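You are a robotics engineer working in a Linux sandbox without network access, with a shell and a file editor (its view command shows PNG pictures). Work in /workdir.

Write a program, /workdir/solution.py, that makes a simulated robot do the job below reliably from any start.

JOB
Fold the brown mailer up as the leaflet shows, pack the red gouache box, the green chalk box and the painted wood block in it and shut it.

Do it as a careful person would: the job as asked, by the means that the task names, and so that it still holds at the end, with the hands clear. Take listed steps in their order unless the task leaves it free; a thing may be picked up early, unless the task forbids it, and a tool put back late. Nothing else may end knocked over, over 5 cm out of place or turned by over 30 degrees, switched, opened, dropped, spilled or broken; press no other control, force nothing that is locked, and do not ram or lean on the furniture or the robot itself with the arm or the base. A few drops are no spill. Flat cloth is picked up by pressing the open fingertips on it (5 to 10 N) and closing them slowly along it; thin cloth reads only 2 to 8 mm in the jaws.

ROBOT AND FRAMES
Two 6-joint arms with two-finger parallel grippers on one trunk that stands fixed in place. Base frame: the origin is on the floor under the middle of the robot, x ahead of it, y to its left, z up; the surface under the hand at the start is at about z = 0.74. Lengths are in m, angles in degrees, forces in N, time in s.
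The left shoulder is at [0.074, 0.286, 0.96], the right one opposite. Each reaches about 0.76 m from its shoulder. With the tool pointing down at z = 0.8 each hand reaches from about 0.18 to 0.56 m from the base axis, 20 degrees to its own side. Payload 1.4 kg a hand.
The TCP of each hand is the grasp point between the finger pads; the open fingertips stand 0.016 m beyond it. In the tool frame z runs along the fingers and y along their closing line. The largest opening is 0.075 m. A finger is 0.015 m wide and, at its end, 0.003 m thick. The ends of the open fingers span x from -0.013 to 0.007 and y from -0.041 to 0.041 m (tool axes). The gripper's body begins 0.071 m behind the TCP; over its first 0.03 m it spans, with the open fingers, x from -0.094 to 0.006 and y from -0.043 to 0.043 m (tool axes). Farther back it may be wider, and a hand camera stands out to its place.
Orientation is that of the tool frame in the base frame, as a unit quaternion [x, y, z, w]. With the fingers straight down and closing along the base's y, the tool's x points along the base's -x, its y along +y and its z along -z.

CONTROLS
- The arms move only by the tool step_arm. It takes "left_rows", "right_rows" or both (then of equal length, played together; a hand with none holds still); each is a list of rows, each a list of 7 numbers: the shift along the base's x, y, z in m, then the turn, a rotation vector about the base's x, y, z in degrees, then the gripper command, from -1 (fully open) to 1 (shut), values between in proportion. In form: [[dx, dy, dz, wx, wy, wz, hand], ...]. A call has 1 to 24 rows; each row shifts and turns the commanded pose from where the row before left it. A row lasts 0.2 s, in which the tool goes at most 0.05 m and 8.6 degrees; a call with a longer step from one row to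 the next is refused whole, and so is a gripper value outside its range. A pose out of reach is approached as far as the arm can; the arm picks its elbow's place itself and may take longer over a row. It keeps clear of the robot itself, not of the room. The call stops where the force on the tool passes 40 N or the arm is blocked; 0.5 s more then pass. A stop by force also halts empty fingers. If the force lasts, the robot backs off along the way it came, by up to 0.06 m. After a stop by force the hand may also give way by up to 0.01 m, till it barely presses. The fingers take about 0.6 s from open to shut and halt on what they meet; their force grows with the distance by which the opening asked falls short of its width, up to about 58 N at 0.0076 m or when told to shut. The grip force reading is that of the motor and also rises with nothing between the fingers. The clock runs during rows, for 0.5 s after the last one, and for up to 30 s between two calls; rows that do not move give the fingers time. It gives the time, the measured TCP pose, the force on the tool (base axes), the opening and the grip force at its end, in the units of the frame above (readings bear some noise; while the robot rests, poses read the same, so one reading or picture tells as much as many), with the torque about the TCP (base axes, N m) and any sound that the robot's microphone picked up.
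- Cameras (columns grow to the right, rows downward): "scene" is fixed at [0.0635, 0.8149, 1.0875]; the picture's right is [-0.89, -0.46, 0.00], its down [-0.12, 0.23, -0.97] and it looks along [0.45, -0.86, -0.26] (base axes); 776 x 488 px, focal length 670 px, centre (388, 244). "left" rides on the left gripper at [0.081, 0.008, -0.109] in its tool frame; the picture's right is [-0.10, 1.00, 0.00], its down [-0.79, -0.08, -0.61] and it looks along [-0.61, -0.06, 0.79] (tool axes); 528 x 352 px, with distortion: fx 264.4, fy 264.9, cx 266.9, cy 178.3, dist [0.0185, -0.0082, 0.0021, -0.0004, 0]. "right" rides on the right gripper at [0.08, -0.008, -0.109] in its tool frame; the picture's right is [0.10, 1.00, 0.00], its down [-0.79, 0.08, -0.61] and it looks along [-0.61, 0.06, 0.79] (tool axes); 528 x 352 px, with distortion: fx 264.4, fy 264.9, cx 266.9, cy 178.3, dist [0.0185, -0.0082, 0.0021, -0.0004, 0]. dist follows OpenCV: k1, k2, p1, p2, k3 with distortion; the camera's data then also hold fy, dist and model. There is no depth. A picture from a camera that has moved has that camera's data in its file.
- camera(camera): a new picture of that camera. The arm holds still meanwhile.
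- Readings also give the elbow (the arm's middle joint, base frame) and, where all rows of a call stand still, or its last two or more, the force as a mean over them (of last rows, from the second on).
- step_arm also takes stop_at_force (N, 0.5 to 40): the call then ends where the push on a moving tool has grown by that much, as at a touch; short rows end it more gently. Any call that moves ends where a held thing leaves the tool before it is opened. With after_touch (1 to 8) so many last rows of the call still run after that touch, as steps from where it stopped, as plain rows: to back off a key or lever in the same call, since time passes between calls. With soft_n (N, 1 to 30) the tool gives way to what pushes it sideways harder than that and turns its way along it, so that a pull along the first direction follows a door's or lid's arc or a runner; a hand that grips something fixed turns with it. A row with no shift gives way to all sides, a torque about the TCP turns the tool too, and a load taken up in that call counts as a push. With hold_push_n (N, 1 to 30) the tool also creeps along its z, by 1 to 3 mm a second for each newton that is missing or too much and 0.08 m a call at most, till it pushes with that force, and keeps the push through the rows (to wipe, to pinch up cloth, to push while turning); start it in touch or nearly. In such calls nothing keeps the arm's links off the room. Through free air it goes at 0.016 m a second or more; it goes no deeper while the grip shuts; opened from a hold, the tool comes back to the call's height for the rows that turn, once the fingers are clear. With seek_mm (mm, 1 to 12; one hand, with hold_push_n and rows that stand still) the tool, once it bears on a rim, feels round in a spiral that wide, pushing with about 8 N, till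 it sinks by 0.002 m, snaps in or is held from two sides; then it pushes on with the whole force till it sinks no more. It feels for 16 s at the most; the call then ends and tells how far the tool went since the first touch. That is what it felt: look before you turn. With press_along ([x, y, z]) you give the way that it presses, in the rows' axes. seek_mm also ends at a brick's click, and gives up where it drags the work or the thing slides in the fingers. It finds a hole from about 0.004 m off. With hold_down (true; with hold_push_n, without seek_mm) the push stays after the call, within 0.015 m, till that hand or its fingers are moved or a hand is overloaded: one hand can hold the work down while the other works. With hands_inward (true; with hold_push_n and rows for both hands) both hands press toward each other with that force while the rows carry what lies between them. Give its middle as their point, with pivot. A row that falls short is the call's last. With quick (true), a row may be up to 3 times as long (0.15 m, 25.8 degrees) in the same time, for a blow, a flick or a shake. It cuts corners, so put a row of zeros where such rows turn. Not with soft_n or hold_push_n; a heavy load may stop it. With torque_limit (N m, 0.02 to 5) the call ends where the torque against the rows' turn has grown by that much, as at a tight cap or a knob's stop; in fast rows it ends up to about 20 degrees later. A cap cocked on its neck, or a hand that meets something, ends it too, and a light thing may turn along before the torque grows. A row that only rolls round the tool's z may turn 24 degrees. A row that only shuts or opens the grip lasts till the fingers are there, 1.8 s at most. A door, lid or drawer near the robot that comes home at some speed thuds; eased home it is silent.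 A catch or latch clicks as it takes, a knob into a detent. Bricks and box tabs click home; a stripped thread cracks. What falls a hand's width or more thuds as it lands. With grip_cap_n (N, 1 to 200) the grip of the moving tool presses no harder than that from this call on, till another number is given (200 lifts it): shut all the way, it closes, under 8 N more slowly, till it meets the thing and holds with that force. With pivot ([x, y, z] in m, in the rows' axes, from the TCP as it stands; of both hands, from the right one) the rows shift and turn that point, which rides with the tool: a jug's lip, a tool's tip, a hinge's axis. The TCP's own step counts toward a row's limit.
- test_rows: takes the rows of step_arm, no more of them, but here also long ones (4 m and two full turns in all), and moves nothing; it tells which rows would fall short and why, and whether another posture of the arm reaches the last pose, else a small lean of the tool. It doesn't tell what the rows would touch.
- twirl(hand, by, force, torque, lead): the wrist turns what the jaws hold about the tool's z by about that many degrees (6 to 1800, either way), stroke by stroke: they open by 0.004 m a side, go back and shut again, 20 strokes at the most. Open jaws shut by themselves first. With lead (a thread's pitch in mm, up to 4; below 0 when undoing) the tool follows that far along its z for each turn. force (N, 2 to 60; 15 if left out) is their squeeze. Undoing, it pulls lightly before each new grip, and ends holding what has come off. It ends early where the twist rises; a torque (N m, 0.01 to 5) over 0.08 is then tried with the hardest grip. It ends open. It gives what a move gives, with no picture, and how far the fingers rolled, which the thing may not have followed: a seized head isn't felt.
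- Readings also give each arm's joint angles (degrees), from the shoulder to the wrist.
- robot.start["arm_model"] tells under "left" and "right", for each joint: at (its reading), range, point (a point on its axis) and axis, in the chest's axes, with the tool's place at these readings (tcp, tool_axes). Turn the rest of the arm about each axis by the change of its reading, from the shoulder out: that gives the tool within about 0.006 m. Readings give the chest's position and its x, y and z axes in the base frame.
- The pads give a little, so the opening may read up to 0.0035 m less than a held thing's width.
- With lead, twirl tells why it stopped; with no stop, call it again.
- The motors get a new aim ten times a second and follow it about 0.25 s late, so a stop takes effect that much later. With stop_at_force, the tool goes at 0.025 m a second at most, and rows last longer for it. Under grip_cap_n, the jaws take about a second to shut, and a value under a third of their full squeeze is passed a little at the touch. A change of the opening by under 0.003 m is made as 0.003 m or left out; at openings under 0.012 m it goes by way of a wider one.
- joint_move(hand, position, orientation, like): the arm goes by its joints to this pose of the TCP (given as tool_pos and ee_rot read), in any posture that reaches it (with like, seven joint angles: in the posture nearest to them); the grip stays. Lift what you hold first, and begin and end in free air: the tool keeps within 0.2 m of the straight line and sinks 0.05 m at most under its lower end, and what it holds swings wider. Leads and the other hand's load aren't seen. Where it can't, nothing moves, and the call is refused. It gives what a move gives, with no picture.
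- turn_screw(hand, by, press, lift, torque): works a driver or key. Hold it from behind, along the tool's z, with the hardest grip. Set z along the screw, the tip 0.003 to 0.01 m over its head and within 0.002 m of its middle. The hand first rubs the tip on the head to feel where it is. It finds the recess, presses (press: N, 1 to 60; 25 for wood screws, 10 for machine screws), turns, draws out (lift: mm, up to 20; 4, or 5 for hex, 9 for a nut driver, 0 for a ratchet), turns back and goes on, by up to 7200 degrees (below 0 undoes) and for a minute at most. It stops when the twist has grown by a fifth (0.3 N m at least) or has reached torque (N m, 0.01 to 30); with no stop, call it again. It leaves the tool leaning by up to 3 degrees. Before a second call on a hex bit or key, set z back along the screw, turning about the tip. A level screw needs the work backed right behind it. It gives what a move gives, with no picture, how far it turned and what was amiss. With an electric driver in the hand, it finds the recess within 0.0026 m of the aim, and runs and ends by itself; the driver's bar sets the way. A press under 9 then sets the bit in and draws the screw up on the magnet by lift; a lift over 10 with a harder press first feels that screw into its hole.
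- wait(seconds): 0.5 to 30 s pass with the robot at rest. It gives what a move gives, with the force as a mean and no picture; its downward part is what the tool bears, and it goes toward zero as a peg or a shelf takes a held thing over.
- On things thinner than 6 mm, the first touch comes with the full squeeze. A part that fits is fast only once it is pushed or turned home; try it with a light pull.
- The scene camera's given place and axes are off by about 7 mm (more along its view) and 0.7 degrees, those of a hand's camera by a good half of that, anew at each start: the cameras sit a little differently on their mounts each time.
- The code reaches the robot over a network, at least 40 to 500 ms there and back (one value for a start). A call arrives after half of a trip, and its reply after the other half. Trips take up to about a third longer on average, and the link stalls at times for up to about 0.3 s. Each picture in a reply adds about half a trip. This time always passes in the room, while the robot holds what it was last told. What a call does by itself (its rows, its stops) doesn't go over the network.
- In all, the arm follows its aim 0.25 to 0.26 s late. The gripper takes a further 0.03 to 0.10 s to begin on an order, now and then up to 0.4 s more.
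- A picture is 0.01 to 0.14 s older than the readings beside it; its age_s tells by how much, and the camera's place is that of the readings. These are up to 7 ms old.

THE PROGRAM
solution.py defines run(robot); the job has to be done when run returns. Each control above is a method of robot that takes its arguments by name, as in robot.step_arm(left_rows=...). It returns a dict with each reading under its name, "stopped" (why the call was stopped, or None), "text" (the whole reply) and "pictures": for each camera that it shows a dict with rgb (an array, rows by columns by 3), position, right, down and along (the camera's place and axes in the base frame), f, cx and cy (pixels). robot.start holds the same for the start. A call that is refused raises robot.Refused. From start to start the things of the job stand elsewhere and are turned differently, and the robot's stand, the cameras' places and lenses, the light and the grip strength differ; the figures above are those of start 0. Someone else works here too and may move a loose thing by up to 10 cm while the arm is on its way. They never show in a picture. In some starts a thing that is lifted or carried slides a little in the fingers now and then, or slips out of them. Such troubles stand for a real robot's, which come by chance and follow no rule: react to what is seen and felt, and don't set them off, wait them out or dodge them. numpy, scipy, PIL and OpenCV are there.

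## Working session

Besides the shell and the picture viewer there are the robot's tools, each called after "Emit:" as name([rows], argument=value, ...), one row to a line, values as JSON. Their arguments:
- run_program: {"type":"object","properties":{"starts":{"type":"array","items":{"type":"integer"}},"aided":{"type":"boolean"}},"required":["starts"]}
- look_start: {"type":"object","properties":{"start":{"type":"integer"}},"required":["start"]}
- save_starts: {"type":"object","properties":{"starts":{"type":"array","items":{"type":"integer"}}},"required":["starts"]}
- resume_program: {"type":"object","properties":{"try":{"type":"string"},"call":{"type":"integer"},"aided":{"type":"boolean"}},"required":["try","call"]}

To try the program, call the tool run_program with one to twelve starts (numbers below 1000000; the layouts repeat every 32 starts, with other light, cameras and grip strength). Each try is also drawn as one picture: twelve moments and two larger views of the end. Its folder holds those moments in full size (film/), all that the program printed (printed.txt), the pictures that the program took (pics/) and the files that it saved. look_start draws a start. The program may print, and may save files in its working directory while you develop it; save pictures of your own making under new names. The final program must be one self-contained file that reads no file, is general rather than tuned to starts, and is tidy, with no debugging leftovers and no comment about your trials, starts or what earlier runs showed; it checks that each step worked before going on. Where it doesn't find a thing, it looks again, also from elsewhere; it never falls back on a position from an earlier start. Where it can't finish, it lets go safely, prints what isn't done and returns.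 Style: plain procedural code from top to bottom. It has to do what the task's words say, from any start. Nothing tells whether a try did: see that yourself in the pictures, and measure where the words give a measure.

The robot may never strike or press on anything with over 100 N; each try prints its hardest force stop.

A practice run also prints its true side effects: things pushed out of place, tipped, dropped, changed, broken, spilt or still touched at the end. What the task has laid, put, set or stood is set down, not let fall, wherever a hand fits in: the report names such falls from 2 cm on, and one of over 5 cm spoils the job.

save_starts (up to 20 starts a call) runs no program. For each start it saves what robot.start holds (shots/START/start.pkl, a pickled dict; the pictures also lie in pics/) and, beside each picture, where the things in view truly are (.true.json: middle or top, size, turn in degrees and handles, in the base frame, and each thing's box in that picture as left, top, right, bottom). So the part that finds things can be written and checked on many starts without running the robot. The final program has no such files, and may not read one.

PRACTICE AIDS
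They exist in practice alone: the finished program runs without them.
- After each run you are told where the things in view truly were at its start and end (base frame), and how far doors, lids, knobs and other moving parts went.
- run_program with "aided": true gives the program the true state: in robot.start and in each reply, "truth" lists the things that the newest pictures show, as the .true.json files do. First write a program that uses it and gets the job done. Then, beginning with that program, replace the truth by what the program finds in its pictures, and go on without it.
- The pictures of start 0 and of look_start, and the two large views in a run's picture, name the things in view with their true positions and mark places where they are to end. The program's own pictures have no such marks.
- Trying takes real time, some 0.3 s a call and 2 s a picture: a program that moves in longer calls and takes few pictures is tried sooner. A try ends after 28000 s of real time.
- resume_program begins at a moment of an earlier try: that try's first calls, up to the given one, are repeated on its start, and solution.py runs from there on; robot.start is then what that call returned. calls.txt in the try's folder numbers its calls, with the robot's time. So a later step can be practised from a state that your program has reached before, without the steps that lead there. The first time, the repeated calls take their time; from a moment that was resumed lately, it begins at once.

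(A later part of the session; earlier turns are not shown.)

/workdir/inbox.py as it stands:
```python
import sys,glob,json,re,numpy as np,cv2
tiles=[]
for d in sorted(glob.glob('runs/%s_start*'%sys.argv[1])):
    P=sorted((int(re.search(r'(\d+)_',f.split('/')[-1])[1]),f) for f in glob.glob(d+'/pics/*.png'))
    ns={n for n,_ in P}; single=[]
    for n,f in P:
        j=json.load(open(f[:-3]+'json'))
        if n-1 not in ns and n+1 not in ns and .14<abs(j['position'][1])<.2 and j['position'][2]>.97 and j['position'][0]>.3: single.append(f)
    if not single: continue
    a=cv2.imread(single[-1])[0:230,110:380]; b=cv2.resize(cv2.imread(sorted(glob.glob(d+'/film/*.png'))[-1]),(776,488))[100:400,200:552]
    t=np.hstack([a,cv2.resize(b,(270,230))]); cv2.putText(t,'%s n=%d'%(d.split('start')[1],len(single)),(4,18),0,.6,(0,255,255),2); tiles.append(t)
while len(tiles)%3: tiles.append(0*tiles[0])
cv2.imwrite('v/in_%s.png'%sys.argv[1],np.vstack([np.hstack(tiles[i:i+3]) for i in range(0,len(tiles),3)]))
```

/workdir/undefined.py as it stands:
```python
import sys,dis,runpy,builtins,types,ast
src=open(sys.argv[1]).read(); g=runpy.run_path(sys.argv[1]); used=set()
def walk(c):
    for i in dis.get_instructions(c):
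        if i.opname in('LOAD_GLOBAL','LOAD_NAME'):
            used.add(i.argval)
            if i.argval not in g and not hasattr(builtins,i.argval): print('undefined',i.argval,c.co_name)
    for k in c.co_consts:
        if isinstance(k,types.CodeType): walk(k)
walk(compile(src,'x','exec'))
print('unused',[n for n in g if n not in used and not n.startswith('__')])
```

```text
truly, parts that move: brown mailer front wall turns from 90 (shut) to 0 (open) degrees: 0 at the start, 0 to 136.8 on the way, 89.3 at the end; brown mailer left front ear turns from 90 (shut) to 0 (open) degrees: -0 at the start, -4.1 to 172 on the way, 89.5 at the end; brown mailer right front ear turns from 90 (shut) to 0 (open) degrees: -0 at the start, -4.1 to 171.6 on the way, 89.5 at the end; brown mailer left outer wall turns from 90 (shut) to 0 (open) degrees: -0 at the start, -0 to 92.6 on the way, 89.6 at the end; brown mailer left wall top turns from 90 (shut) to 0 (open) degrees: 0 at the start, -1.3 to 87.1 on the way, 85.8 at the end; brown mailer right wall top turns from 90 (shut) to 0 (open) degrees: 0 at the start, -0.1 to 94 on the way, 92.9 at the end; brown mailer right inner wall turns from 90 (shut) to 0 (open) degrees: 0 at the start, 0 to 133.1 on the way, 86.5 at the end; brown mailer right outer wall turns from 90 (shut) to 0 (open) degrees: -0 at the start, -0 to 90.4 on the way, 89.6 at the end
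Done: finding the mailer
Done: making room on the table
Done: turning the blank
Done: lifting the front wall's edge
Done: folding the back wall
Done: folding the front wall
Done: turning the box
Done: folding the left ears
Done: folding the right ears
Done: locking the left side
Done: locking the right side
Done: packing the red gouache box
Done: packing the green chalk box
Done: packing the painted wood block
Done: folding the tuck
Done: folding the left wing
Done: folding the right wing
Done: shutting the lid

start 132: the program ran to its end; ended at 1007 s after 445 calls; force stops 0; side effects: none; picture: runs/082_start132/film.png
truly, at the start (base frame, m): brown mailer middle [0.315, 0.148, 0.741], turned -84.0 degrees; red gouache box middle [0.335, -0.217, 0.748], turned 47.0 degrees; brown mailer inside top [0.319, 0.148, 0.743], turned -84.0 degrees; green chalk box middle [0.448, -0.181, 0.748], turned -73.0 degrees; painted wood block middle [0.286, 0.496, 0.748], turned -58.0 degrees; brown mailer right front ear middle [0.238, 0.026, 0.741], turned to -0.0 degrees (shut 90.0, open 0.0); brown mailer right wall top middle [0.333, -0.015, 0.741], turned to 0.0 degrees (shut 90.0, open 0.0); brown mailer right outer wall middle [0.329, 0.023, 0.741], turned to -0.0 degrees (shut 90.0, open 0.0); brown mailer right inner wall middle [0.337, -0.052, 0.741], turned to 0.0 degrees (shut 90.0, open 0.0); brown mailer left outer wall middle [0.302, 0.272, 0.741], turned to -0.0 degrees (shut 90.0, open 0.0); brown mailer left back ear middle [0.392, 0.269, 0.741], turned to 0.0 degrees (shut 90.0, open 0.0); brown mailer left wall top middle [0.297, 0.31, 0.741], turned to 0.0 degrees (shut 90.0, open 0.0); brown mailer back wall middle [0.406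, 0.157, 0.741], turned to -0.0 degrees (shut 90.0, open 0.0); brown mailer left front ear middle [0.214, 0.25, 0.741], turned to -0.0 degrees (shut 90.0, open 0.0); brown mailer right back ear middle [0.417, 0.045, 0.741], turned to 0.0 degrees (shut 90.0, open 0.0); brown mailer front wall middle [0.225, 0.138, 0.741], turned to 0.0 degrees (shut 90.0, open 0.0)
truly, at the end (base frame, m): brown mailer right wall top middle [0.377, -0.084, 0.81], turned to 93.0 degrees (shut 90.0, open 0.0); brown mailer left wall top middle [0.401, 0.09, 0.811], turned to 85.2 degrees (shut 90.0, open 0.0); brown mailer right outer wall middle [0.377, -0.087, 0.776], turned to 89.6 degrees (shut 90.0, open 0.0); brown mailer left outer wall middle [0.401, 0.093, 0.776], turned to 89.6 degrees (shut 90.0, open 0.0); brown mailer right inner wall middle [0.378, -0.08, 0.776], turned to 86.4 degrees (shut 90.0, open 0.0); brown mailer right lid wing middle [0.381, -0.072, 0.783], turned to 97.7 degrees (shut 90.0, open 0.0); brown mailer left inner wall middle [0.4, 0.086, 0.777], turned to 94.2 degrees (shut 90.0, open 0.0); yellow cloth middle [0.527, -0.425, 0.761], its own corners [[0.469, -0.4, 0.741], [0.499, -0.51, 0.741], [0.558, -0.515, 0.741], [0.622, -0.313, 0.741]], 27% lying open; brown mailer left lid wing middle [0.401, 0.078, 0.783], turned to 97.9 degrees (shut 90.0, open 0.0); brown mailer lid middle [0.39, 0.003, 0.808], turned to 91.5 degrees (shut 90.0, open 0.0); brown mailer front wall middle [0.333, 0.011, 0.776], turned to 89.4 degrees (shut 90.0, open 0.0); brown mailer back wall middle [0.445, -0.004, 0.776], turned to 90.9 degrees (shut 90.0, open 0.0)
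truly, parts that move: brown mailer right front ear turns from 90 (shut) to 0 (open) degrees: -0 at the start, -3.9 to 169.9 on the way, 89.5 at the end; brown mailer right wall top turns from 90 (shut) to 0 (open) degrees: 0 at the start, -0.4 to 94.1 on the way, 93 at the end; brown mailer right outer wall turns from 90 (shut) to 0 (open) degrees: -0 at the start, -0 to 90.4 on the way, 89.6 at the end; brown mailer right inner wall turns from 90 (shut) to 0 (open) degrees: 0 at the start, -0.4 to 133.1 on the way, 86.4 at the end; brown mailer left outer wall turns from 90 (shut) to 0 (open) degrees: -0 at the start, -0.1 to 93.7 on the way, 89.6 at the end; brown mailer left back ear turns from 90 (shut) to 0 (open) degrees: 0 at the start, -11.5 to 155.6 on the way, 89.5 at the end; brown mailer left wall top turns from 90 (shut) to 0 (open) degrees: 0 at the start, 0 to 86.4 on the way, 85.2 at the end; brown mailer back wall turns from 90 (shut) to 0 (open) degrees: -0 at the start, -0 to 140.6 on the way, 90.9 at the end
Done: finding the mailer
Done: making room on the table
Done: turning the blank
Done: lifting the front wall's edge
Done: folding the back wall
Done: folding the front wall
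Done: turning the box
Done: folding the left ears
Done: folding the right ears
Done: locking the left side
Done: locking the right side
Done: packing the red gouache box
Done: packing the green chalk box
Done: packing the painted wood block
Done: folding the tuck
Done: folding the left wing
Done: folding the right wing
Done: shutting the lid

start 133: the program ran to its end; ended at 1049 s after 453 calls; force stops 0; side effects: none; picture: runs/082_start133/film.png
truly, at the start (base frame, m): brown mailer middle [0.467, 0.015, 0.741], turned -91.0 degrees; red gouache box middle [0.375, -0.299, 0.748], turned 39.0 degrees; brown mailer inside top [0.471, 0.015, 0.743], turned -91.0 degrees; green chalk box middle [0.564, -0.279, 0.748], turned 1.0 degrees; painted wood block middle [0.472, 0.367, 0.748], turned 141.0 degrees; brown mailer left front ear middle [0.38, 0.129, 0.741], turned to -0.0 degrees (shut 90.0, open 0.0); brown mailer right front ear middle [0.376, -0.096, 0.741], turned to -0.0 degrees (shut 90.0, open 0.0); brown mailer right inner wall middle [0.464, -0.186, 0.741], turned to 0.0 degrees (shut 90.0, open 0.0); brown mailer right wall top middle [0.465, -0.149, 0.741], turned to 0.0 degrees (shut 90.0, open 0.0); brown mailer left wall top middle [0.47, 0.178, 0.741], turned to 0.0 degrees (shut 90.0, open 0.0); brown mailer left outer wall middle [0.469, 0.14, 0.741], turned to -0.0 degrees (shut 90.0, open 0.0); brown mailer left inner wall middle [0.471, 0.215, 0.741], turned to 0.0 degrees (shut 90.0, open 0.0); brown mailer right outer wall middle [0.465, -0.111, 0.741], turned to -0.0 degrees (shut 90.0, open 0.0); brown mailer front wall middle [0.377, 0.016, 0.741], turned to 0.0 degrees (shut 90.0, open 0.0); brown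 mailer left back ear middle [0.559, 0.126, 0.741], turned to 0.0 degrees (shut 90.0, open 0.0); brown mailer right back ear middle [0.555, -0.099, 0.741], turned to 0.0 degrees (shut 90.0, open 0.0)
truly, at the end (base frame, m): brown mailer right wall top middle [0.404, -0.089, 0.81], turned to 92.9 degrees (shut 90.0, open 0.0); brown mailer left wall top middle [0.418, 0.085, 0.811], turned to 84.0 degrees (shut 90.0, open 0.0); brown mailer right outer wall middle [0.403, -0.093, 0.776], turned to 89.6 degrees (shut 90.0, open 0.0); brown mailer right lid wing middle [0.406, -0.077, 0.783], turned to 100.0 degrees (shut 90.0, open 0.0); brown mailer left outer wall middle [0.419, 0.089, 0.776], turned to 89.6 degrees (shut 90.0, open 0.0); brown mailer left inner wall middle [0.418, 0.082, 0.777], turned to 95.4 degrees (shut 90.0, open 0.0); brown mailer left lid wing middle [0.419, 0.074, 0.783], turned to 98.0 degrees (shut 90.0, open 0.0); brown mailer lid middle [0.411, -0.002, 0.808], turned to 91.5 degrees (shut 90.0, open 0.0); brown mailer front wall middle [0.354, 0.003, 0.776], turned to 89.4 degrees (shut 90.0, open 0.0); brown mailer back wall middle [0.467, -0.007, 0.776], turned to 90.9 degrees (shut 90.0, open 0.0); yellow cloth middle [0.677, -0.525, 0.761], its own corners [[0.619, -0.5, 0.741], [0.649, -0.61, 0.741], [0.708, -0.615, 0.741], [0.772, -0.413, 0.741]], 27% lying open
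truly, parts that move: brown mailer left front ear turns from 90 (shut) to 0 (open) degrees: -0 at the start, -7.7 to 170.2 on the way, 89.5 at the end; brown mailer right front ear turns from 90 (shut) to 0 (open) degrees: -0 at the start, -7.7 to 172 on the way, 89.5 at the end; brown mailer right inner wall turns from 90 (shut) to 0 (open) degrees: 0 at the start, 0 to 132.6 on the way, 86.5 at the end; brown mailer right wall top turns from 90 (shut) to 0 (open) degrees: 0 at the start, -1.9 to 94 on the way, 92.9 at the end; brown mailer left wall top turns from 90 (shut) to 0 (open) degrees: 0 at the start, -0.2 to 85.4 on the way, 84 at the end; brown mailer left outer wall turns from 90 (shut) to 0 (open) degrees: -0 at the start, -0 to 92 on the way, 89.6 at the end; brown mailer left inner wall turns from 90 (shut) to 0 (open) degrees: 0 at the start, 0 to 134.5 on the way, 95.4 at the end; brown mailer right outer wall turns from 90 (shut) to 0 (open) degrees: -0 at the start, -0 to 90.5 on the way, 89.6 at the end
Done: finding the mailer
Done: making room on the table
Done: turning the blank
Done: lifting the front wall's edge
Done: folding the back wall
Done: folding the front wall
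Done: turning the box
Done: folding the left ears
Done: folding the right ears
Done: locking the left side
Done: locking the right side
Done: packing the red gouache box
Done: packing the green chalk box
Done: packing the painted wood block
Done: folding the tuck
Done: folding the left wing
Done: folding the right wing
Done: shutting the lid
```

```bash
cd /workdir && cmp solution.py final_082.py && echo same && python3 inbox.py 082; ls v/in_082.png; ls runs | tail -14
```

```text
same
v/in_082.png
080_start0
081_start35
082_start122
082_start123
082_start124
082_start125
082_start126
082_start127
082_start128
082_start129
082_start130
082_start131
082_start132
082_start133
```

View /workdir/v/in_082.png

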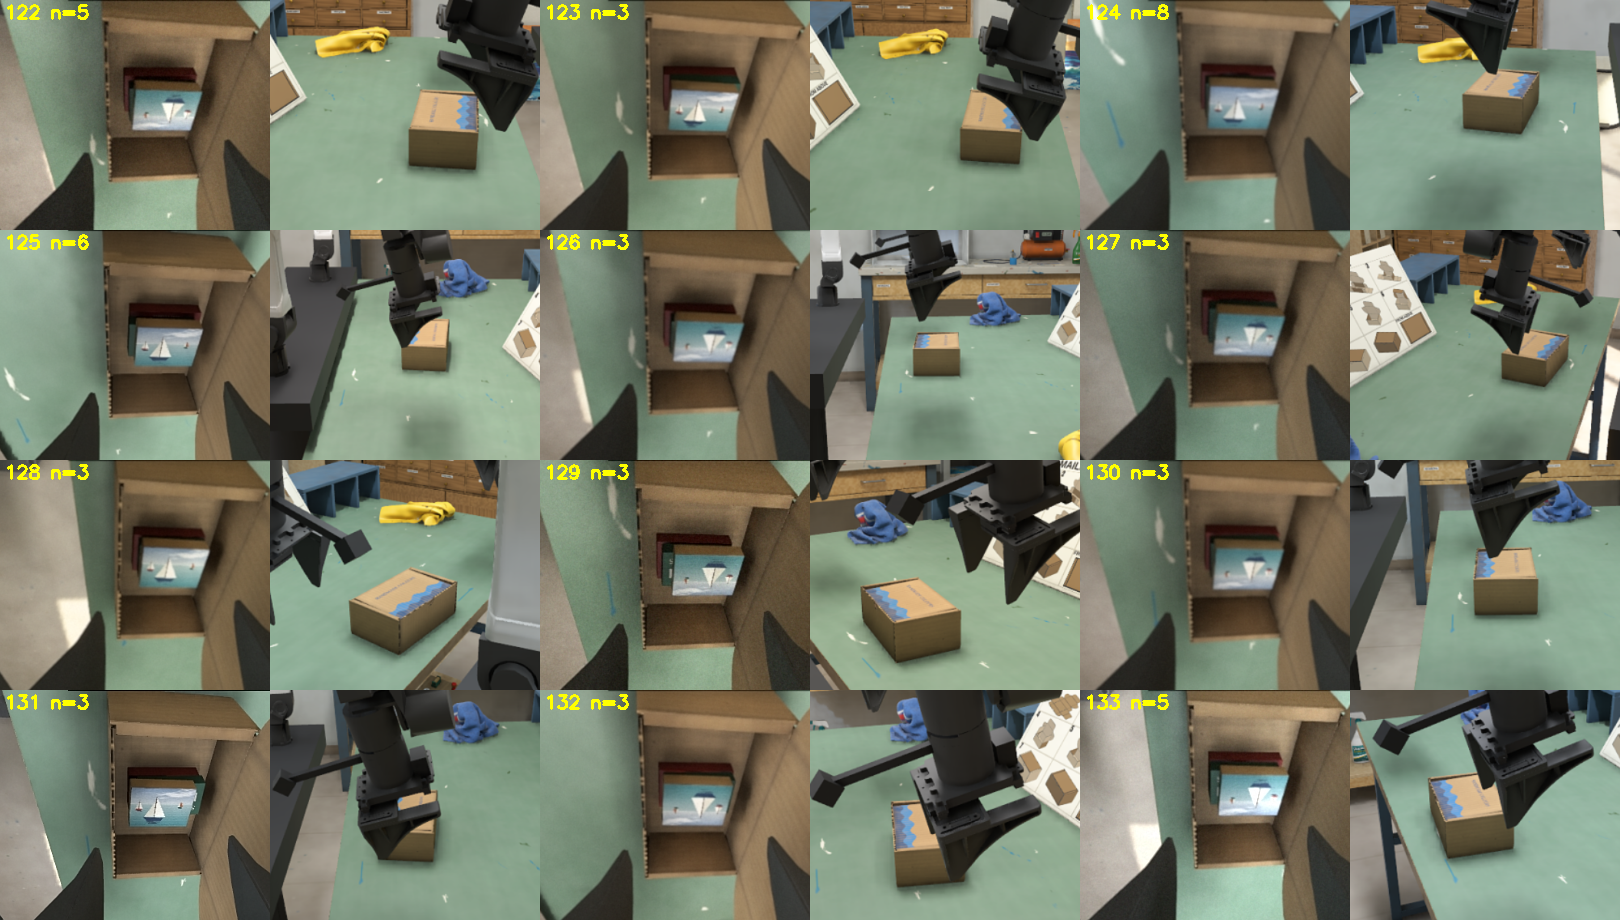

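```bash
cd /workdir && python3 undefined.py solution.py; wc -l solution.py; grep -n -i -E "open\(|pickle|imwrite|np\.load|truth|debug|TODO|start [0-9]|run [0-9]|trial|earlier" solution.py; sed -n 1,330p solution.py
```

```text
unused ['run']
1634 solution.py
602:            trials = x + np.outer(step * np.arange(-4, 5), way)
603:            x = max((trial for trial in trials if i >= len(loose) or -15 < trial[i] < 125), key=match, default=x)
"""Folds the mailer as its leaflet shows, packs the three items in it and shuts it.

Lengths are in mm, angles in degrees and forces in N. The file has three parts: moving the soft arms,
finding the mailer and the items in the hand cameras' pictures, and the steps of the job.
"""
import itertools
import re

import cv2
import numpy as np
from scipy.ndimage import map_coordinates
from scipy.optimize import least_squares
from scipy.spatial.transform import Rotation

HANDS = {1: 'left', -1: 'right'}       # a hand is named by the sign of y on its side
TABLE = 740.0
FINGER_TIP = 16.0
OPEN = 75.0
LIMITS = np.array([[-148, 173], [-88, 118], [2, 175], [-88, 88], [2, 178], [-118, 118.0]])
STIFFNESS = np.array([80, 80, 80, 10, 10, 10.0])
FRICTION_LAG = np.array([0.42, 0, 1.12, 1.45, 1.25, 1.1])       # degrees; the shoulder's grows with the arm's reach
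FLANGE = np.array([[0, 0, 1.0], [0, 1, 0], [-1, 0, 0]])
PALM = np.array([6, 0, -87.0])
DOWN = np.diag([-1.0, 1, -1])
state = {}


class Trouble(Exception):
    pass


def need(fact, what):
    if not fact:
        raise Trouble(what)


def sin(angle):
    return np.sin(np.radians(angle))


def cos(angle):
    return np.cos(np.radians(angle))


def rot_x(angle):
    c, s = cos(angle), sin(angle)
    return np.array([[1, 0, 0], [0, c, -s], [0, s, c]])


def rot_y(angle):
    c, s = cos(angle), sin(angle)
    return np.array([[c, 0, s], [0, 1, 0], [-s, 0, c]])


def rot_z(angle):
    c, s = cos(angle), sin(angle)
    return np.array([[c, -s, 0], [s, c, 0], [0, 0, 1]])


def turn_vector(rot):
    return Rotation.from_matrix(rot).as_rotvec(degrees=True)


def turn_matrix(vector):
    return Rotation.from_rotvec(vector, degrees=True).as_matrix()


def wrap(angle, period=360):
    return (angle + period / 2) % period - period / 2


def forward(hand, q):
    rot = rot_z(-hand * q[0])
    pos = np.array([60, 300 * hand, 960.0]) + rot @ [20, 0, 0]
    rot = rot @ rot_y(q[1])
    pos = pos + rot @ [0, 0, 264]
    rot = rot @ rot_y(q[2] - 90)
    pos = pos + rot @ [245, 0, 60]
    rot = rot @ rot_y(q[3])
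    pos = pos + rot @ [74, 0, 0]
    rot = rot @ rot_z(hand * (q[4] - 90)) @ rot_x(-hand * q[5])
    return pos + rot @ [166.3, 0, -44], rot @ FLANGE


def room_in_joints(q):
    return min((q - LIMITS[:, 0]).min(), (LIMITS[:, 1] - q).min())


def inverse(hand, pos, rot):
    wrist = pos - 166.3 * rot[:, 2] - 44 * rot[:, 0] - [60, 300 * hand, 960]
    azimuth = np.degrees(np.arctan2(wrist[1], wrist[0]))
    m = rot_z(-azimuth) @ rot @ FLANGE.T
    pitch, yaw, roll = np.degrees([np.arctan2(-m[2, 0], m[0, 0]), np.arcsin(m[1, 0]), np.arctan2(-m[1, 2], m[1, 1])])
    out, up = np.hypot(wrist[0], wrist[1]) - 20 - 74 * cos(pitch), wrist[2] + 74 * sin(pitch)
    span, forearm = np.hypot(out, up), np.hypot(245, 60)
    rise = np.arctan2(up, out) + np.arccos(min(1, (264 ** 2 + span ** 2 - forearm ** 2) / (528 * span)))
    dip = np.degrees(np.arctan2(60, 245) - np.arctan2(up - 264 * np.sin(rise), out - 264 * np.cos(rise)))
    rise = np.degrees(rise)
    q = np.array([-hand * azimuth, 90 - rise, dip + rise, pitch - dip, 90 + hand * yaw, -hand * roll])
    return q, min(room_in_joints(q), 264 + forearm - span)


def tip_of(hand, q):
    pos, rot = forward(hand, q)
    return pos + FINGER_TIP * rot[:, 2], rot


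def reading(hand, name):
    return np.array(state['reply'][HANDS[hand] + '_' + name])


def read_pose(hand):
    return 1000 * reading(hand, 'tool_pos'), Rotation.from_quat(reading(hand, 'ee_rot')).as_matrix()


def read_joints(hand):
    return inverse(hand, *read_pose(hand))[0]


def true_tip(hand, q):
    at, rot = tip_of(hand, q + state[hand]['offsets'])
    return at + state[hand]['shift'], rot


def read_tip(hand):
    return true_tip(hand, read_joints(hand))


def read_gap(hand):
    return 1000 * float(reading(hand, 'finger_gap'))


def start_from_readings(hand):
    arm = state[hand]
    at, rot = read_tip(hand)
    gap = arm['aim']['gap'] if 'aim' in arm else read_gap(hand)
    arm.update(command=(*read_pose(hand), gap), joints=read_joints(hand), heading=np.zeros(6))
    arm['aim'] = dict(at=at, rot=rot, gap=gap, push=np.zeros(3), contact=np.zeros(3))


def path(hand, keys):
    points = [state[hand]['aim']]
    for key in keys:
        first = points[-1]
        last = {name: np.asarray(key.get(name, first[name]), float) for name in first}
        turn = turn_vector(last['rot'] @ first['rot'].T)
        rows = int(np.ceil(max(np.linalg.norm(last['at'] - first['at']) / key.get('step', 35), np.linalg.norm(turn) / 7,
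                               abs(last['gap'] - first['gap']) / 25, key.get('rows', 1))))
        for t in np.arange(1, rows + 1) / rows:
            point = {name: first[name] + t * (last[name] - first[name]) for name in ('at', 'gap', 'push', 'contact')}
            points.append(dict(point, rot=turn_matrix(t * turn) @ first['rot']))
    return points[1:]


def joints_for(hand, at, rot):
    """Joint angles that put the fingertips at a place. Where a joint's range ends, the tool is tilted a little."""
    outward = (at - [60, 300 * hand, 0]) * [1, 1, 0]
    outward /= np.linalg.norm(outward)
    for axis, tilt in itertools.product([np.cross(outward, [0, 0, 1]), np.array([0, 0, 1]), outward], sorted(range(-15, 16), key=abs)):
        tilted = turn_matrix(tilt * axis) @ rot
        q, margin = inverse(hand, at - FINGER_TIP * tilted[:, 2], tilted)
        margin = min(margin, room_in_joints(q - state[hand]['offsets']) - 2)
        if margin > 0:
            return q
    raise Trouble('a place is out of reach of the %s arm' % HANDS[hand])


def command_for(hand, point):
    arm = state[hand]
    q = joints_for(hand, point['at'] - arm['shift'], point['rot'])
    contacts = np.array([at + rot @ point['contact'] for at, rot in (tip_of(hand, q + 0.01 * axis) for axis in np.eye(7, 6))])
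    levers = (contacts[:6] - contacts[6]) / np.radians(0.01) / 1000
    q = q - arm['offsets']
    arm['heading'] = np.clip(arm['heading'] + (q - arm['joints']) / 0.25, -1, 1)
    arm['joints'], arm['aim'] = q, point
    reach = np.linalg.norm((point['at'] - 126 * point['rot'][:, 2])[:2] - [60, 300 * hand])
    lead = (FRICTION_LAG + [0, (reach - 50) / 210, 0, 0, 0, 0]) * arm['heading'] + np.degrees(levers @ point['push'] / STIFFNESS)
    return forward(hand, np.clip(q + lead, *(LIMITS + [0.3, -0.3]).T))


def step_between(first, last):
    return np.r_[(last[0] - first[0]) / 1000, turn_vector(last[1] @ first[1].T), np.clip(1 - 2 * last[2] / OPEN, -1, 1)]


def in_reach(hand, *points):
    """Asks the robot whether the hand keeps clear of its body through these places, even if it comes a little nearer."""
    arm = state[hand]
    try:
        joints = [joints_for(hand, point['at'] - arm['shift'] - [8, 0, 0], point['rot']) - arm['offsets'] for point in points]
        poses = [arm['command']] + [(*forward(hand, q), OPEN) for q in joints]
        rows = [step_between(*pair).tolist() for pair in zip(poses, poses[1:])]
        return 'fall short' not in state['robot'].test_rows(**{HANDS[hand] + '_rows': rows})['text']
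    except (Trouble, state['robot'].Refused):
        return False


def rows_through(poses):
    """Rows that take each hand through its commanded poses, and for each row the number of the pose that it heads for."""
    rows, targets = {hand: [] for hand in poses}, []
    for i in range(1, max(map(len, poses.values()))):
        steps = {hand: step_between(own[min(i - 1, len(own) - 1)], own[min(i, len(own) - 1)]) for hand, own in poses.items()}
        parts = int(max(max(np.linalg.norm(step[:3]) / 0.049, np.linalg.norm(step[3:6]) / 8.5) for step in steps.values())) + 1
        targets += [i] * parts
        for hand, step in steps.items():
            rows[hand] += [np.r_[step[:6] / parts, step[6]].tolist()] * parts
    return rows, targets


def fall_short(poses, rows):
    """To keep clear of itself, the robot has held the last of these rows back. If the fingertips have arrived, that only eases their push."""
    arrived = all(np.linalg.norm(read_tip(hand)[0] - state[hand]['aim']['at']) < 20 for hand in rows)
    for hand in rows:
        (pos, rot, gap), steps = poses[hand][0], np.array(rows[hand])
        short = re.search(HANDS[hand] + r' hand out of reach.*short by (\d\.\d+)', state['reply']['text'])
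        steps[-1] *= max(0, 1 - float(short[1]) / (np.linalg.norm(steps[-1, :3]) + 0.0001)) if short else 1
        for step in steps:
            pos, rot = pos + 1000 * step[:3], turn_matrix(step[3:6]) @ rot
        if not arrived:
            start_from_readings(hand)
        state[hand]['command'] = pos, rot, gap
    need(arrived, 'a move fell short')


def play(poses, options):
    """Gives the number of the pose at which the robot was stopped, or None."""
    rows, targets = rows_through(poses)
    for first in range(0, len(targets), 24):
        reply = state['robot'].step_arm(**{HANDS[hand] + '_rows': rows[hand][first:first + 24] for hand in rows}, **options)
        state['reply'] = reply
        state['clicks'] = state.get('clicks', 0) + reply['text'].count('click')
        if reply['stopped'] or 'out of reach' in reply['text']:
            state['adrift'] = True
            row = re.search(r'row (\d+)', reply['text'])
            played = first + (int(row[1]) if row else 1)
            return targets[played - 1] if reply['stopped'] else fall_short(poses, {hand: rows[hand][:played] for hand in rows})


def between(first, last, count):
    turn = turn_vector(last[1] @ first[1].T)
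    return [(first[0] + t * (last[0] - first[0]), turn_matrix(t * turn) @ first[1], last[2]) for t in np.linspace(0, 1, count + 1)]


def move_both(keys, **options):
    """A cap on the grip slows the fingers, so it is lifted unless they hold something.
    After a stop the robot takes its measured poses as commanded ones, so both hands go on from there."""
    if not any(state[hand]['aim']['gap'] == 0 and read_gap(hand) > 1.5 for hand in keys):
        options.setdefault('grip_cap_n', 200)
    poses = {hand: [state[hand]['command']] + [(*command_for(hand, point), point['gap']) for point in path(hand, keys[hand])] for hand in keys}
    for hand in keys:
        state[hand]['command'] = poses[hand][-1]
    for attempt in range(4):
        stop = play(poses, options)
        if stop is None:
            return
        reason = state['reply']['text'].split('\n')[-1]
        if attempt and 'left the tool' not in reason:
            break
        rest = {hand: poses.get(hand, [])[stop:] or [state[hand]['command']] for hand in HANDS}
        poses = {hand: between(read_pose(hand), rest[hand][0], 4) + rest[hand][1:] for hand in HANDS}
    for hand in HANDS:
        start_from_readings(hand)
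    raise Trouble('a move was cut short: ' + reason)


def regain_command():
    """After a stop the commanded poses are known only roughly. In free air, a move by the joints sets them anew."""
    if state.pop('adrift', False):
        for hand in HANDS:
            pos, rot, _ = state[hand]['command']
            try:
                state['reply'] = state['robot'].joint_move(hand=HANDS[hand], position=(pos / 1000).tolist(), orientation=Rotation.from_matrix(rot).as_quat().tolist(),
                                                           like=reading(hand, 'joint angles').tolist())
            except state['robot'].Refused:
                state['adrift'] = True


def move(hand, *keys, **options):
    move_both({hand: keys}, **options)


def shut(hand, force):
    move(hand, dict(gap=0), dict(rows=3), grip_cap_n=force)


def pause(seconds):
    state['reply'] = state['robot'].wait(seconds=seconds)


CARD = 3.0
BACKLASH = np.array([0.15, 0.07, 0, 0.1, 0.1, 0.15])
FINGER = np.array([(6.5, 6.5, -9), (6.5, 3.0, 16), (6.5, 0.5, 16), (-5, 0.5, 16), (-19, 1.1, 4)])
# length, width, height, and the share of the top that shows the item's main colour
ITEMS = {'red gouache box': (78, 46, 17, 0.72), 'green chalk box': (72, 42, 16, 0.5), 'painted wood block': (66, 50, 16, 0.9)}
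USUAL_LIGHT = 120
MAP_CORNER, MAP_CELL, MAP_SIZE = np.array([0.0, -700]), 3.0, (300, 500)


def mirrored(half):
    return half + [(-u, v) for u, v in half[::-1]]


def mailer_panels():
    """name: parent, a point of the crease, its axis, outline. In the flat blank u runs along the front wall and v towards the lid."""
    panels = {'base': (None, (0, 0), (1, 0), mirrored([(90.7, -56.5), (90.7, 56.5)])),
              'front': ('base', (0, -56.5), (-1, 0), mirrored([(88.5, -125.2), (88.5, -56.5)])),
              'back': ('base', (0, 56.5), (1, 0), mirrored([(88.5, 56.5), (88.5, 125.7)])),
              'lid': ('back', (0, 125.7), (1, 0), mirrored([(81, 125.7), (81, 235.3)])),
              'tuck': ('lid', (0, 235.3), (1, 0), mirrored([(77, 235.3), (77, 277), (74.5, 288), (66, 296), (55, 299)]))}
    ear = [(87.4, 60), (141, 61), (141, 107), (118, 121), (87.4, 123)]
    for side in (1, -1):
        for name, parent, crease, outline in [
                ('front ear', 'front', 87.4, [(u, -v) for u, v in ear]), ('back ear', 'back', 87.4, ear),
                ('outer', 'base', 90.7, [(90.7, -57.7), (159.8, -57.7), (159.8, 57.7), (90.7, 57.7)]),
                ('top', ('outer', side), 159.8, [(159.8, -57.7), (166.7, -53.5), (166.7, 53.5), (159.8, 57.7)]),
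                ('inner', ('top', side), 166.7, [(166.7, -53.5), (235, -50.6), (235, -40), (237.5, -38), (237.5, -20), (235, -18),
                                                 (235, 18), (237.5, 20), (237.5, 38), (235, 40), (235, 50.6), (166.7, 53.5)]),
                ('wing', 'lid', 79.7, [(79.7, 128), (99.5, 132.7), (109, 138.3), (118.3, 146.2), (130.4, 159.3), (142, 175.5), (142, 208), (79.7, 230)])]:
            panels[name, side] = (parent, (side * crease, 0), (0, -side), [(side * u, v) for u, v in outline])
    return panels


def along_edges(corners, spacing, shortest=0):
    points, directions = [], []
    for a, b in zip(corners, corners[1:]):
        length = np.linalg.norm(b - a)
        if length > shortest:
            count = max(1, int(length / spacing))
            points += [a + (b - a) * (i + 0.5) / count for i in range(count)]
            directions += [(b - a) / length] * count
    return np.array(points), np.array(directions)
```

Emit:
run_program(starts=[134,135,136,137,138,139,140,141,142,143,150,151])

```text
start 134: the program ran to its end; ended at 1012 s after 491 calls; force stops 0; side effects: none; picture: runs/083_start134/film.png
truly, at the start (base frame, m): brown mailer middle [0.301, -0.007, 0.741], turned -83.0 degrees; red gouache box middle [0.226, -0.385, 0.748], turned -120.0 degrees; brown mailer inside top [0.305, -0.007, 0.743], turned -83.0 degrees; green chalk box middle [0.346, -0.372, 0.748], turned 7.0 degrees; painted wood block middle [0.38, 0.318, 0.748], turned -53.0 degrees; brown mailer left outer wall middle [0.287, 0.118, 0.741], turned to -0.0 degrees (shut 90.0, open 0.0); brown mailer front wall middle [0.211, -0.017, 0.741], turned to 0.0 degrees (shut 90.0, open 0.0); brown mailer left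 front ear middle [0.199, 0.095, 0.741], turned to -0.0 degrees (shut 90.0, open 0.0); brown mailer right inner wall middle [0.324, -0.206, 0.741], turned to 0.0 degrees (shut 90.0, open 0.0); brown mailer left wall top middle [0.282, 0.155, 0.741], turned to 0.0 degrees (shut 90.0, open 0.0); brown mailer left back ear middle [0.377, 0.115, 0.741], turned to 0.0 degrees (shut 90.0, open 0.0); brown mailer back wall middle [0.392, 0.003, 0.741], turned to -0.0 degrees (shut 90.0, open 0.0); brown mailer right wall top middle [0.32, -0.169, 0.741], turned to 0.0 degrees (shut 90.0, open 0.0); brown mailer left inner wall middle [0.278, 0.192, 0.741], turned to 0.0 degrees (shut 90.0, open 0.0); brown mailer right front ear middle [0.225, -0.129, 0.741], turned to -0.0 degrees (shut 90.0, open 0.0); brown mailer right outer wall middle [0.316, -0.132, 0.741], turned to -0.0 degrees (shut 90.0, open 0.0)
truly, at the end (base frame, m): brown mailer right wall top middle [0.39, -0.088, 0.81], turned to 93.4 degrees (shut 90.0, open 0.0); brown mailer left wall top middle [0.405, 0.087, 0.811], turned to 85.2 degrees (shut 90.0, open 0.0); brown mailer right outer wall middle [0.389, -0.091, 0.776], turned to 89.6 degrees (shut 90.0, open 0.0); brown mailer left outer wall middle [0.405, 0.09, 0.776], turned to 89.6 degrees (shut 90.0, open 0.0); brown mailer right inner wall middle [0.39, -0.084, 0.776], turned to 86.0 degrees (shut 90.0, open 0.0); brown mailer left inner wall middle [0.404, 0.083, 0.777], turned to 94.2 degrees (shut 90.0, open 0.0); brown mailer right lid wing middle [0.392, -0.075, 0.783], turned to 99.7 degrees (shut 90.0, open 0.0); brown mailer left lid wing middle [0.405, 0.075, 0.783], turned to 97.1 degrees (shut 90.0, open 0.0); blue t-shirt middle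 [0.531, 0.538, 0.772], its own corners (two of the hem, then the upper outer ends) [[0.535, 0.459, 0.741], [0.527, 0.531, 0.741], [0.629, 0.587, 0.741], [0.454, 0.483, 0.741]], the middle of its top edge [0.553, 0.622, 0.745], 21% lying open; brown mailer lid middle [0.398, 0.0, 0.808], turned to 91.4 degrees (shut 90.0, open 0.0); brown mailer front wall middle [0.341, 0.004, 0.776], turned to 89.4 degrees (shut 90.0, open 0.0); brown mailer tuck flap middle [0.344, 0.004, 0.775], turned to 88.2 degrees (shut 90.0, open 0.0); brown mailer back wall middle [0.453, -0.005, 0.776], turned to 91.0 degrees (shut 90.0, open 0.0); yellow cloth middle [0.527, -0.625, 0.761], its own corners [[0.469, -0.6, 0.741], [0.499, -0.71, 0.741], [0.558, -0.715, 0.741], [0.622, -0.513, 0.741]], 27% lying open
truly, parts that move: brown mailer left outer wall turns from 90 (shut) to 0 (open) degrees: -0 at the start, -0 to 93.3 on the way, 89.6 at the end; brown mailer front wall turns from 90 (shut) to 0 (open) degrees: 0 at the start, 0 to 137.9 on the way, 89.4 at the end; brown mailer left front ear turns from 90 (shut) to 0 (open) degrees: -0 at the start, -11.6 to 169.6 on the way, 89.5 at the end; brown mailer right inner wall turns from 90 (shut) to 0 (open) degrees: 0 at the start, 0 to 132.7 on the way, 86 at the end; brown mailer left wall top turns from 90 (shut) to 0 (open) degrees: 0 at the start, -1.5 to 86.5 on the way, 85.2 at the end; brown mailer left back ear turns from 90 (shut) to 0 (open) degrees: 0 at the start, -4.4 to 172 on the way, 89.6 at the end; brown mailer back wall turns from 90 (shut) to 0 (open) degrees: -0 at the start, -0 to 142.9 on the way, 91 at the end; brown mailer right wall top turns from 90 (shut) to 0 (open) degrees: 0 at the start, -1.4 to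 93.8 on the way, 93.4 at the end
Done: finding the mailer
Done: making room on the table
Done: turning the blank
Done: lifting the front wall's edge
Done: folding the back wall
Done: folding the front wall
Done: turning the box
Done: folding the left ears
Done: folding the right ears
Done: locking the left side
Done: locking the right side
Done: packing the red gouache box
Done: packing the green chalk box
Done: packing the painted wood block
Done: folding the tuck
Done: folding the left wing
Done: folding the right wing
Done: shutting the lid

start 135: the program ran to its end; ended at 997 s after 433 calls; force stops 0; side effects: none; picture: runs/083_start135/film.png
truly, at the start (base frame, m): brown mailer middle [0.416, 0.035, 0.741], turned -122.0 degrees; red gouache box middle [0.313, -0.257, 0.748], turned 9.0 degrees; brown mailer inside top [0.419, 0.033, 0.743], turned -122.0 degrees; green chalk box middle [0.411, -0.271, 0.748], turned -134.0 degrees; painted wood block middle [0.383, 0.428, 0.748], turned 93.0 degrees; brown mailer front wall middle [0.339, 0.082, 0.741], turned to 0.0 degrees (shut 90.0, open 0.0); brown mailer right front ear middle [0.281, -0.014, 0.741], turned to -0.0 degrees (shut 90.0, open 0.0); brown mailer right inner wall middle [0.311, -0.136, 0.741], turned to 0.0 degrees (shut 90.0, open 0.0); brown mailer right wall top middle [0.33, -0.104, 0.741], turned to 0.0 degrees (shut 90.0, open 0.0); brown mailer left front ear middle [0.398, 0.178, 0.741], turned to -0.0 degrees (shut 90.0, open 0.0); brown mailer right outer wall middle [0.35, -0.072, 0.741], turned to -0.0 degrees (shut 90.0, open 0.0); brown mailer left outer wall middle [0.481, 0.142, 0.741], turned to -0.0 degrees (shut 90.0, open 0.0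); brown mailer right back ear middle [0.433, -0.108, 0.741], turned to 0.0 degrees (shut 90.0, open 0.0); brown mailer left wall top middle [0.501, 0.174, 0.741], turned to 0.0 degrees (shut 90.0, open 0.0); brown mailer left inner wall middle [0.521, 0.206, 0.741], turned to 0.0 degrees (shut 90.0, open 0.0); brown mailer back wall middle [0.494, -0.013, 0.741], turned to -0.0 degrees (shut 90.0, open 0.0)
truly, at the end (base frame, m): brown mailer right wall top middle [0.385, -0.085, 0.81], turned to 93.0 degrees (shut 90.0, open 0.0); brown mailer left wall top middle [0.404, 0.09, 0.811], turned to 83.3 degrees (shut 90.0, open 0.0); brown mailer right outer wall middle [0.385, -0.088, 0.776], turned to 89.6 degrees (shut 90.0, open 0.0); brown mailer left outer wall middle [0.404, 0.093, 0.776], turned to 89.6 degrees (shut 90.0, open 0.0); brown mailer right inner wall middle [0.386, -0.081, 0.776], turned to 86.4 degrees (shut 90.0, open 0.0); brown mailer left inner wall middle [0.403, 0.086, 0.777], turned to 96.1 degrees (shut 90.0, open 0.0); brown mailer right lid wing middle [0.388, -0.073, 0.783], turned to 98.4 degrees (shut 90.0, open 0.0); brown mailer left lid wing middle [0.404, 0.078, 0.783], turned to 98.1 degrees (shut 90.0, open 0.0); brown mailer lid middle [0.395, 0.002, 0.808], turned to 91.3 degrees (shut 90.0, open 0.0); yellow cloth middle [0.577, -0.475, 0.761], its own corners [[0.519, -0.45, 0.741], [0.549, -0.56, 0.741], [0.608, -0.565, 0.741], [0.672, -0.362, 0.741]], 27% lying open; brown mailer front wall middle [0.338, 0.008, 0.776], turned to 89.3 degrees (shut 90.0, open 0.0); brown mailer back wall middle [0.45, -0.004, 0.776], turned to 91.1 degrees (shut 90.0, open 0.0)
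truly, parts that move: brown mailer front wall turns from 90 (shut) to 0 (open) degrees: 0 at the start, 0 to 139 on the way, 89.3 at the end; brown mailer right front ear turns from 90 (shut) to 0 (open) degrees: -0 at the start, -8.1 to 168.3 on the way, 89.5 at the end; brown mailer right inner wall turns from 90 (shut) to 0 (open) degrees: 0 at the start, 0 to 136.5 on the way, 86.4 at the end; brown mailer right wall top turns from 90 (shut) to 0 (open) degrees: 0 at the start, -0.3 to 94 on the way, 93 at the end; brown mailer left front ear turns from 90 (shut) to 0 (open) degrees: -0 at the start, -8.1 to 170.2 on the way, 89.5 at the end; brown mailer right outer wall turns from 90 (shut) to 0 (open) degrees: -0 at the start, -0 to 90.4 on the way, 89.6 at the end; brown mailer left outer wall turns from 90 (shut) to 0 (open) degrees: -0 at the start, -0 to 93.3 on the way, 89.6 at the end; brown mailer right back ear turns from 90 (shut) to 0 (open) degrees: 0 at the start, -13.4 to 152.9 on the way, 89.5 at the end
Done: finding the mailer
Done: making room on the table
Done: turning the blank
Done: lifting the front wall's edge
Done: folding the back wall
Done: folding the front wall
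Done: turning the box
Done: folding the left ears
Done: folding the right ears
Done: locking the left side
Done: locking the right side
Done: packing the red gouache box
Done: packing the green chalk box
Done: packing the painted wood block
Done: folding the tuck
Done: folding the left wing
Done: folding the right wing
Done: shutting the lid

start 136: the program ran to its end; ended at 1018 s after 452 calls; force stops 0; side effects: none; picture: runs/083_start136/film.png
truly, at the start (base frame, m): brown mailer middle [0.382, -0.009, 0.741], turned -110.0 degrees; red gouache box middle [0.309, -0.351, 0.748], turned 160.0 degrees; brown mailer inside top [0.385, -0.011, 0.743], turned -110.0 degrees; green chalk box middle [0.411, -0.318, 0.748], turned -69.0 degrees; painted wood block middle [0.408, 0.362, 0.748], turned 61.0 degrees; brown mailer left front ear middle [0.337, 0.127, 0.741], turned to -0.0 degrees (shut 90.0, open 0.0); brown mailer front wall middle [0.297, 0.022, 0.741], turned to 0.0 degrees (shut 90.0, open 0.0); brown mailer left outer wall middle [0.425, 0.108, 0.741], turned to -0.0 degrees (shut 90.0, open 0.0); brown mailer left wall top middle [0.438, 0.144, 0.741], turned to 0.0 degrees (shut 90.0, open 0.0); brown mailer right inner wall middle [0.312, -0.197, 0.741], turned to 0.0 degrees (shut 90.0, open 0.0); brown mailer right wall top middle [0.325, -0.162, 0.741], turned to 0.0 degrees (shut 90.0, open 0.0); brown mailer left inner wall middle [0.451, 0.179, 0.741], turned to 0.0 degrees (shut 90.0, open 0.0); brown mailer right outer wall middle [0.338, -0.127, 0.741], turned to -0.0 degrees (shut 90.0, open 0.0); brown mailer right back ear middle [0.427, -0.146, 0.741], turned to 0.0 degrees (shut 90.0, open 0.0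); brown mailer left back ear middle [0.505, 0.065, 0.741], turned to 0.0 degrees (shut 90.0, open 0.0); brown mailer right front ear middle [0.259, -0.084, 0.741], turned to -0.0 degrees (shut 90.0, open 0.0)
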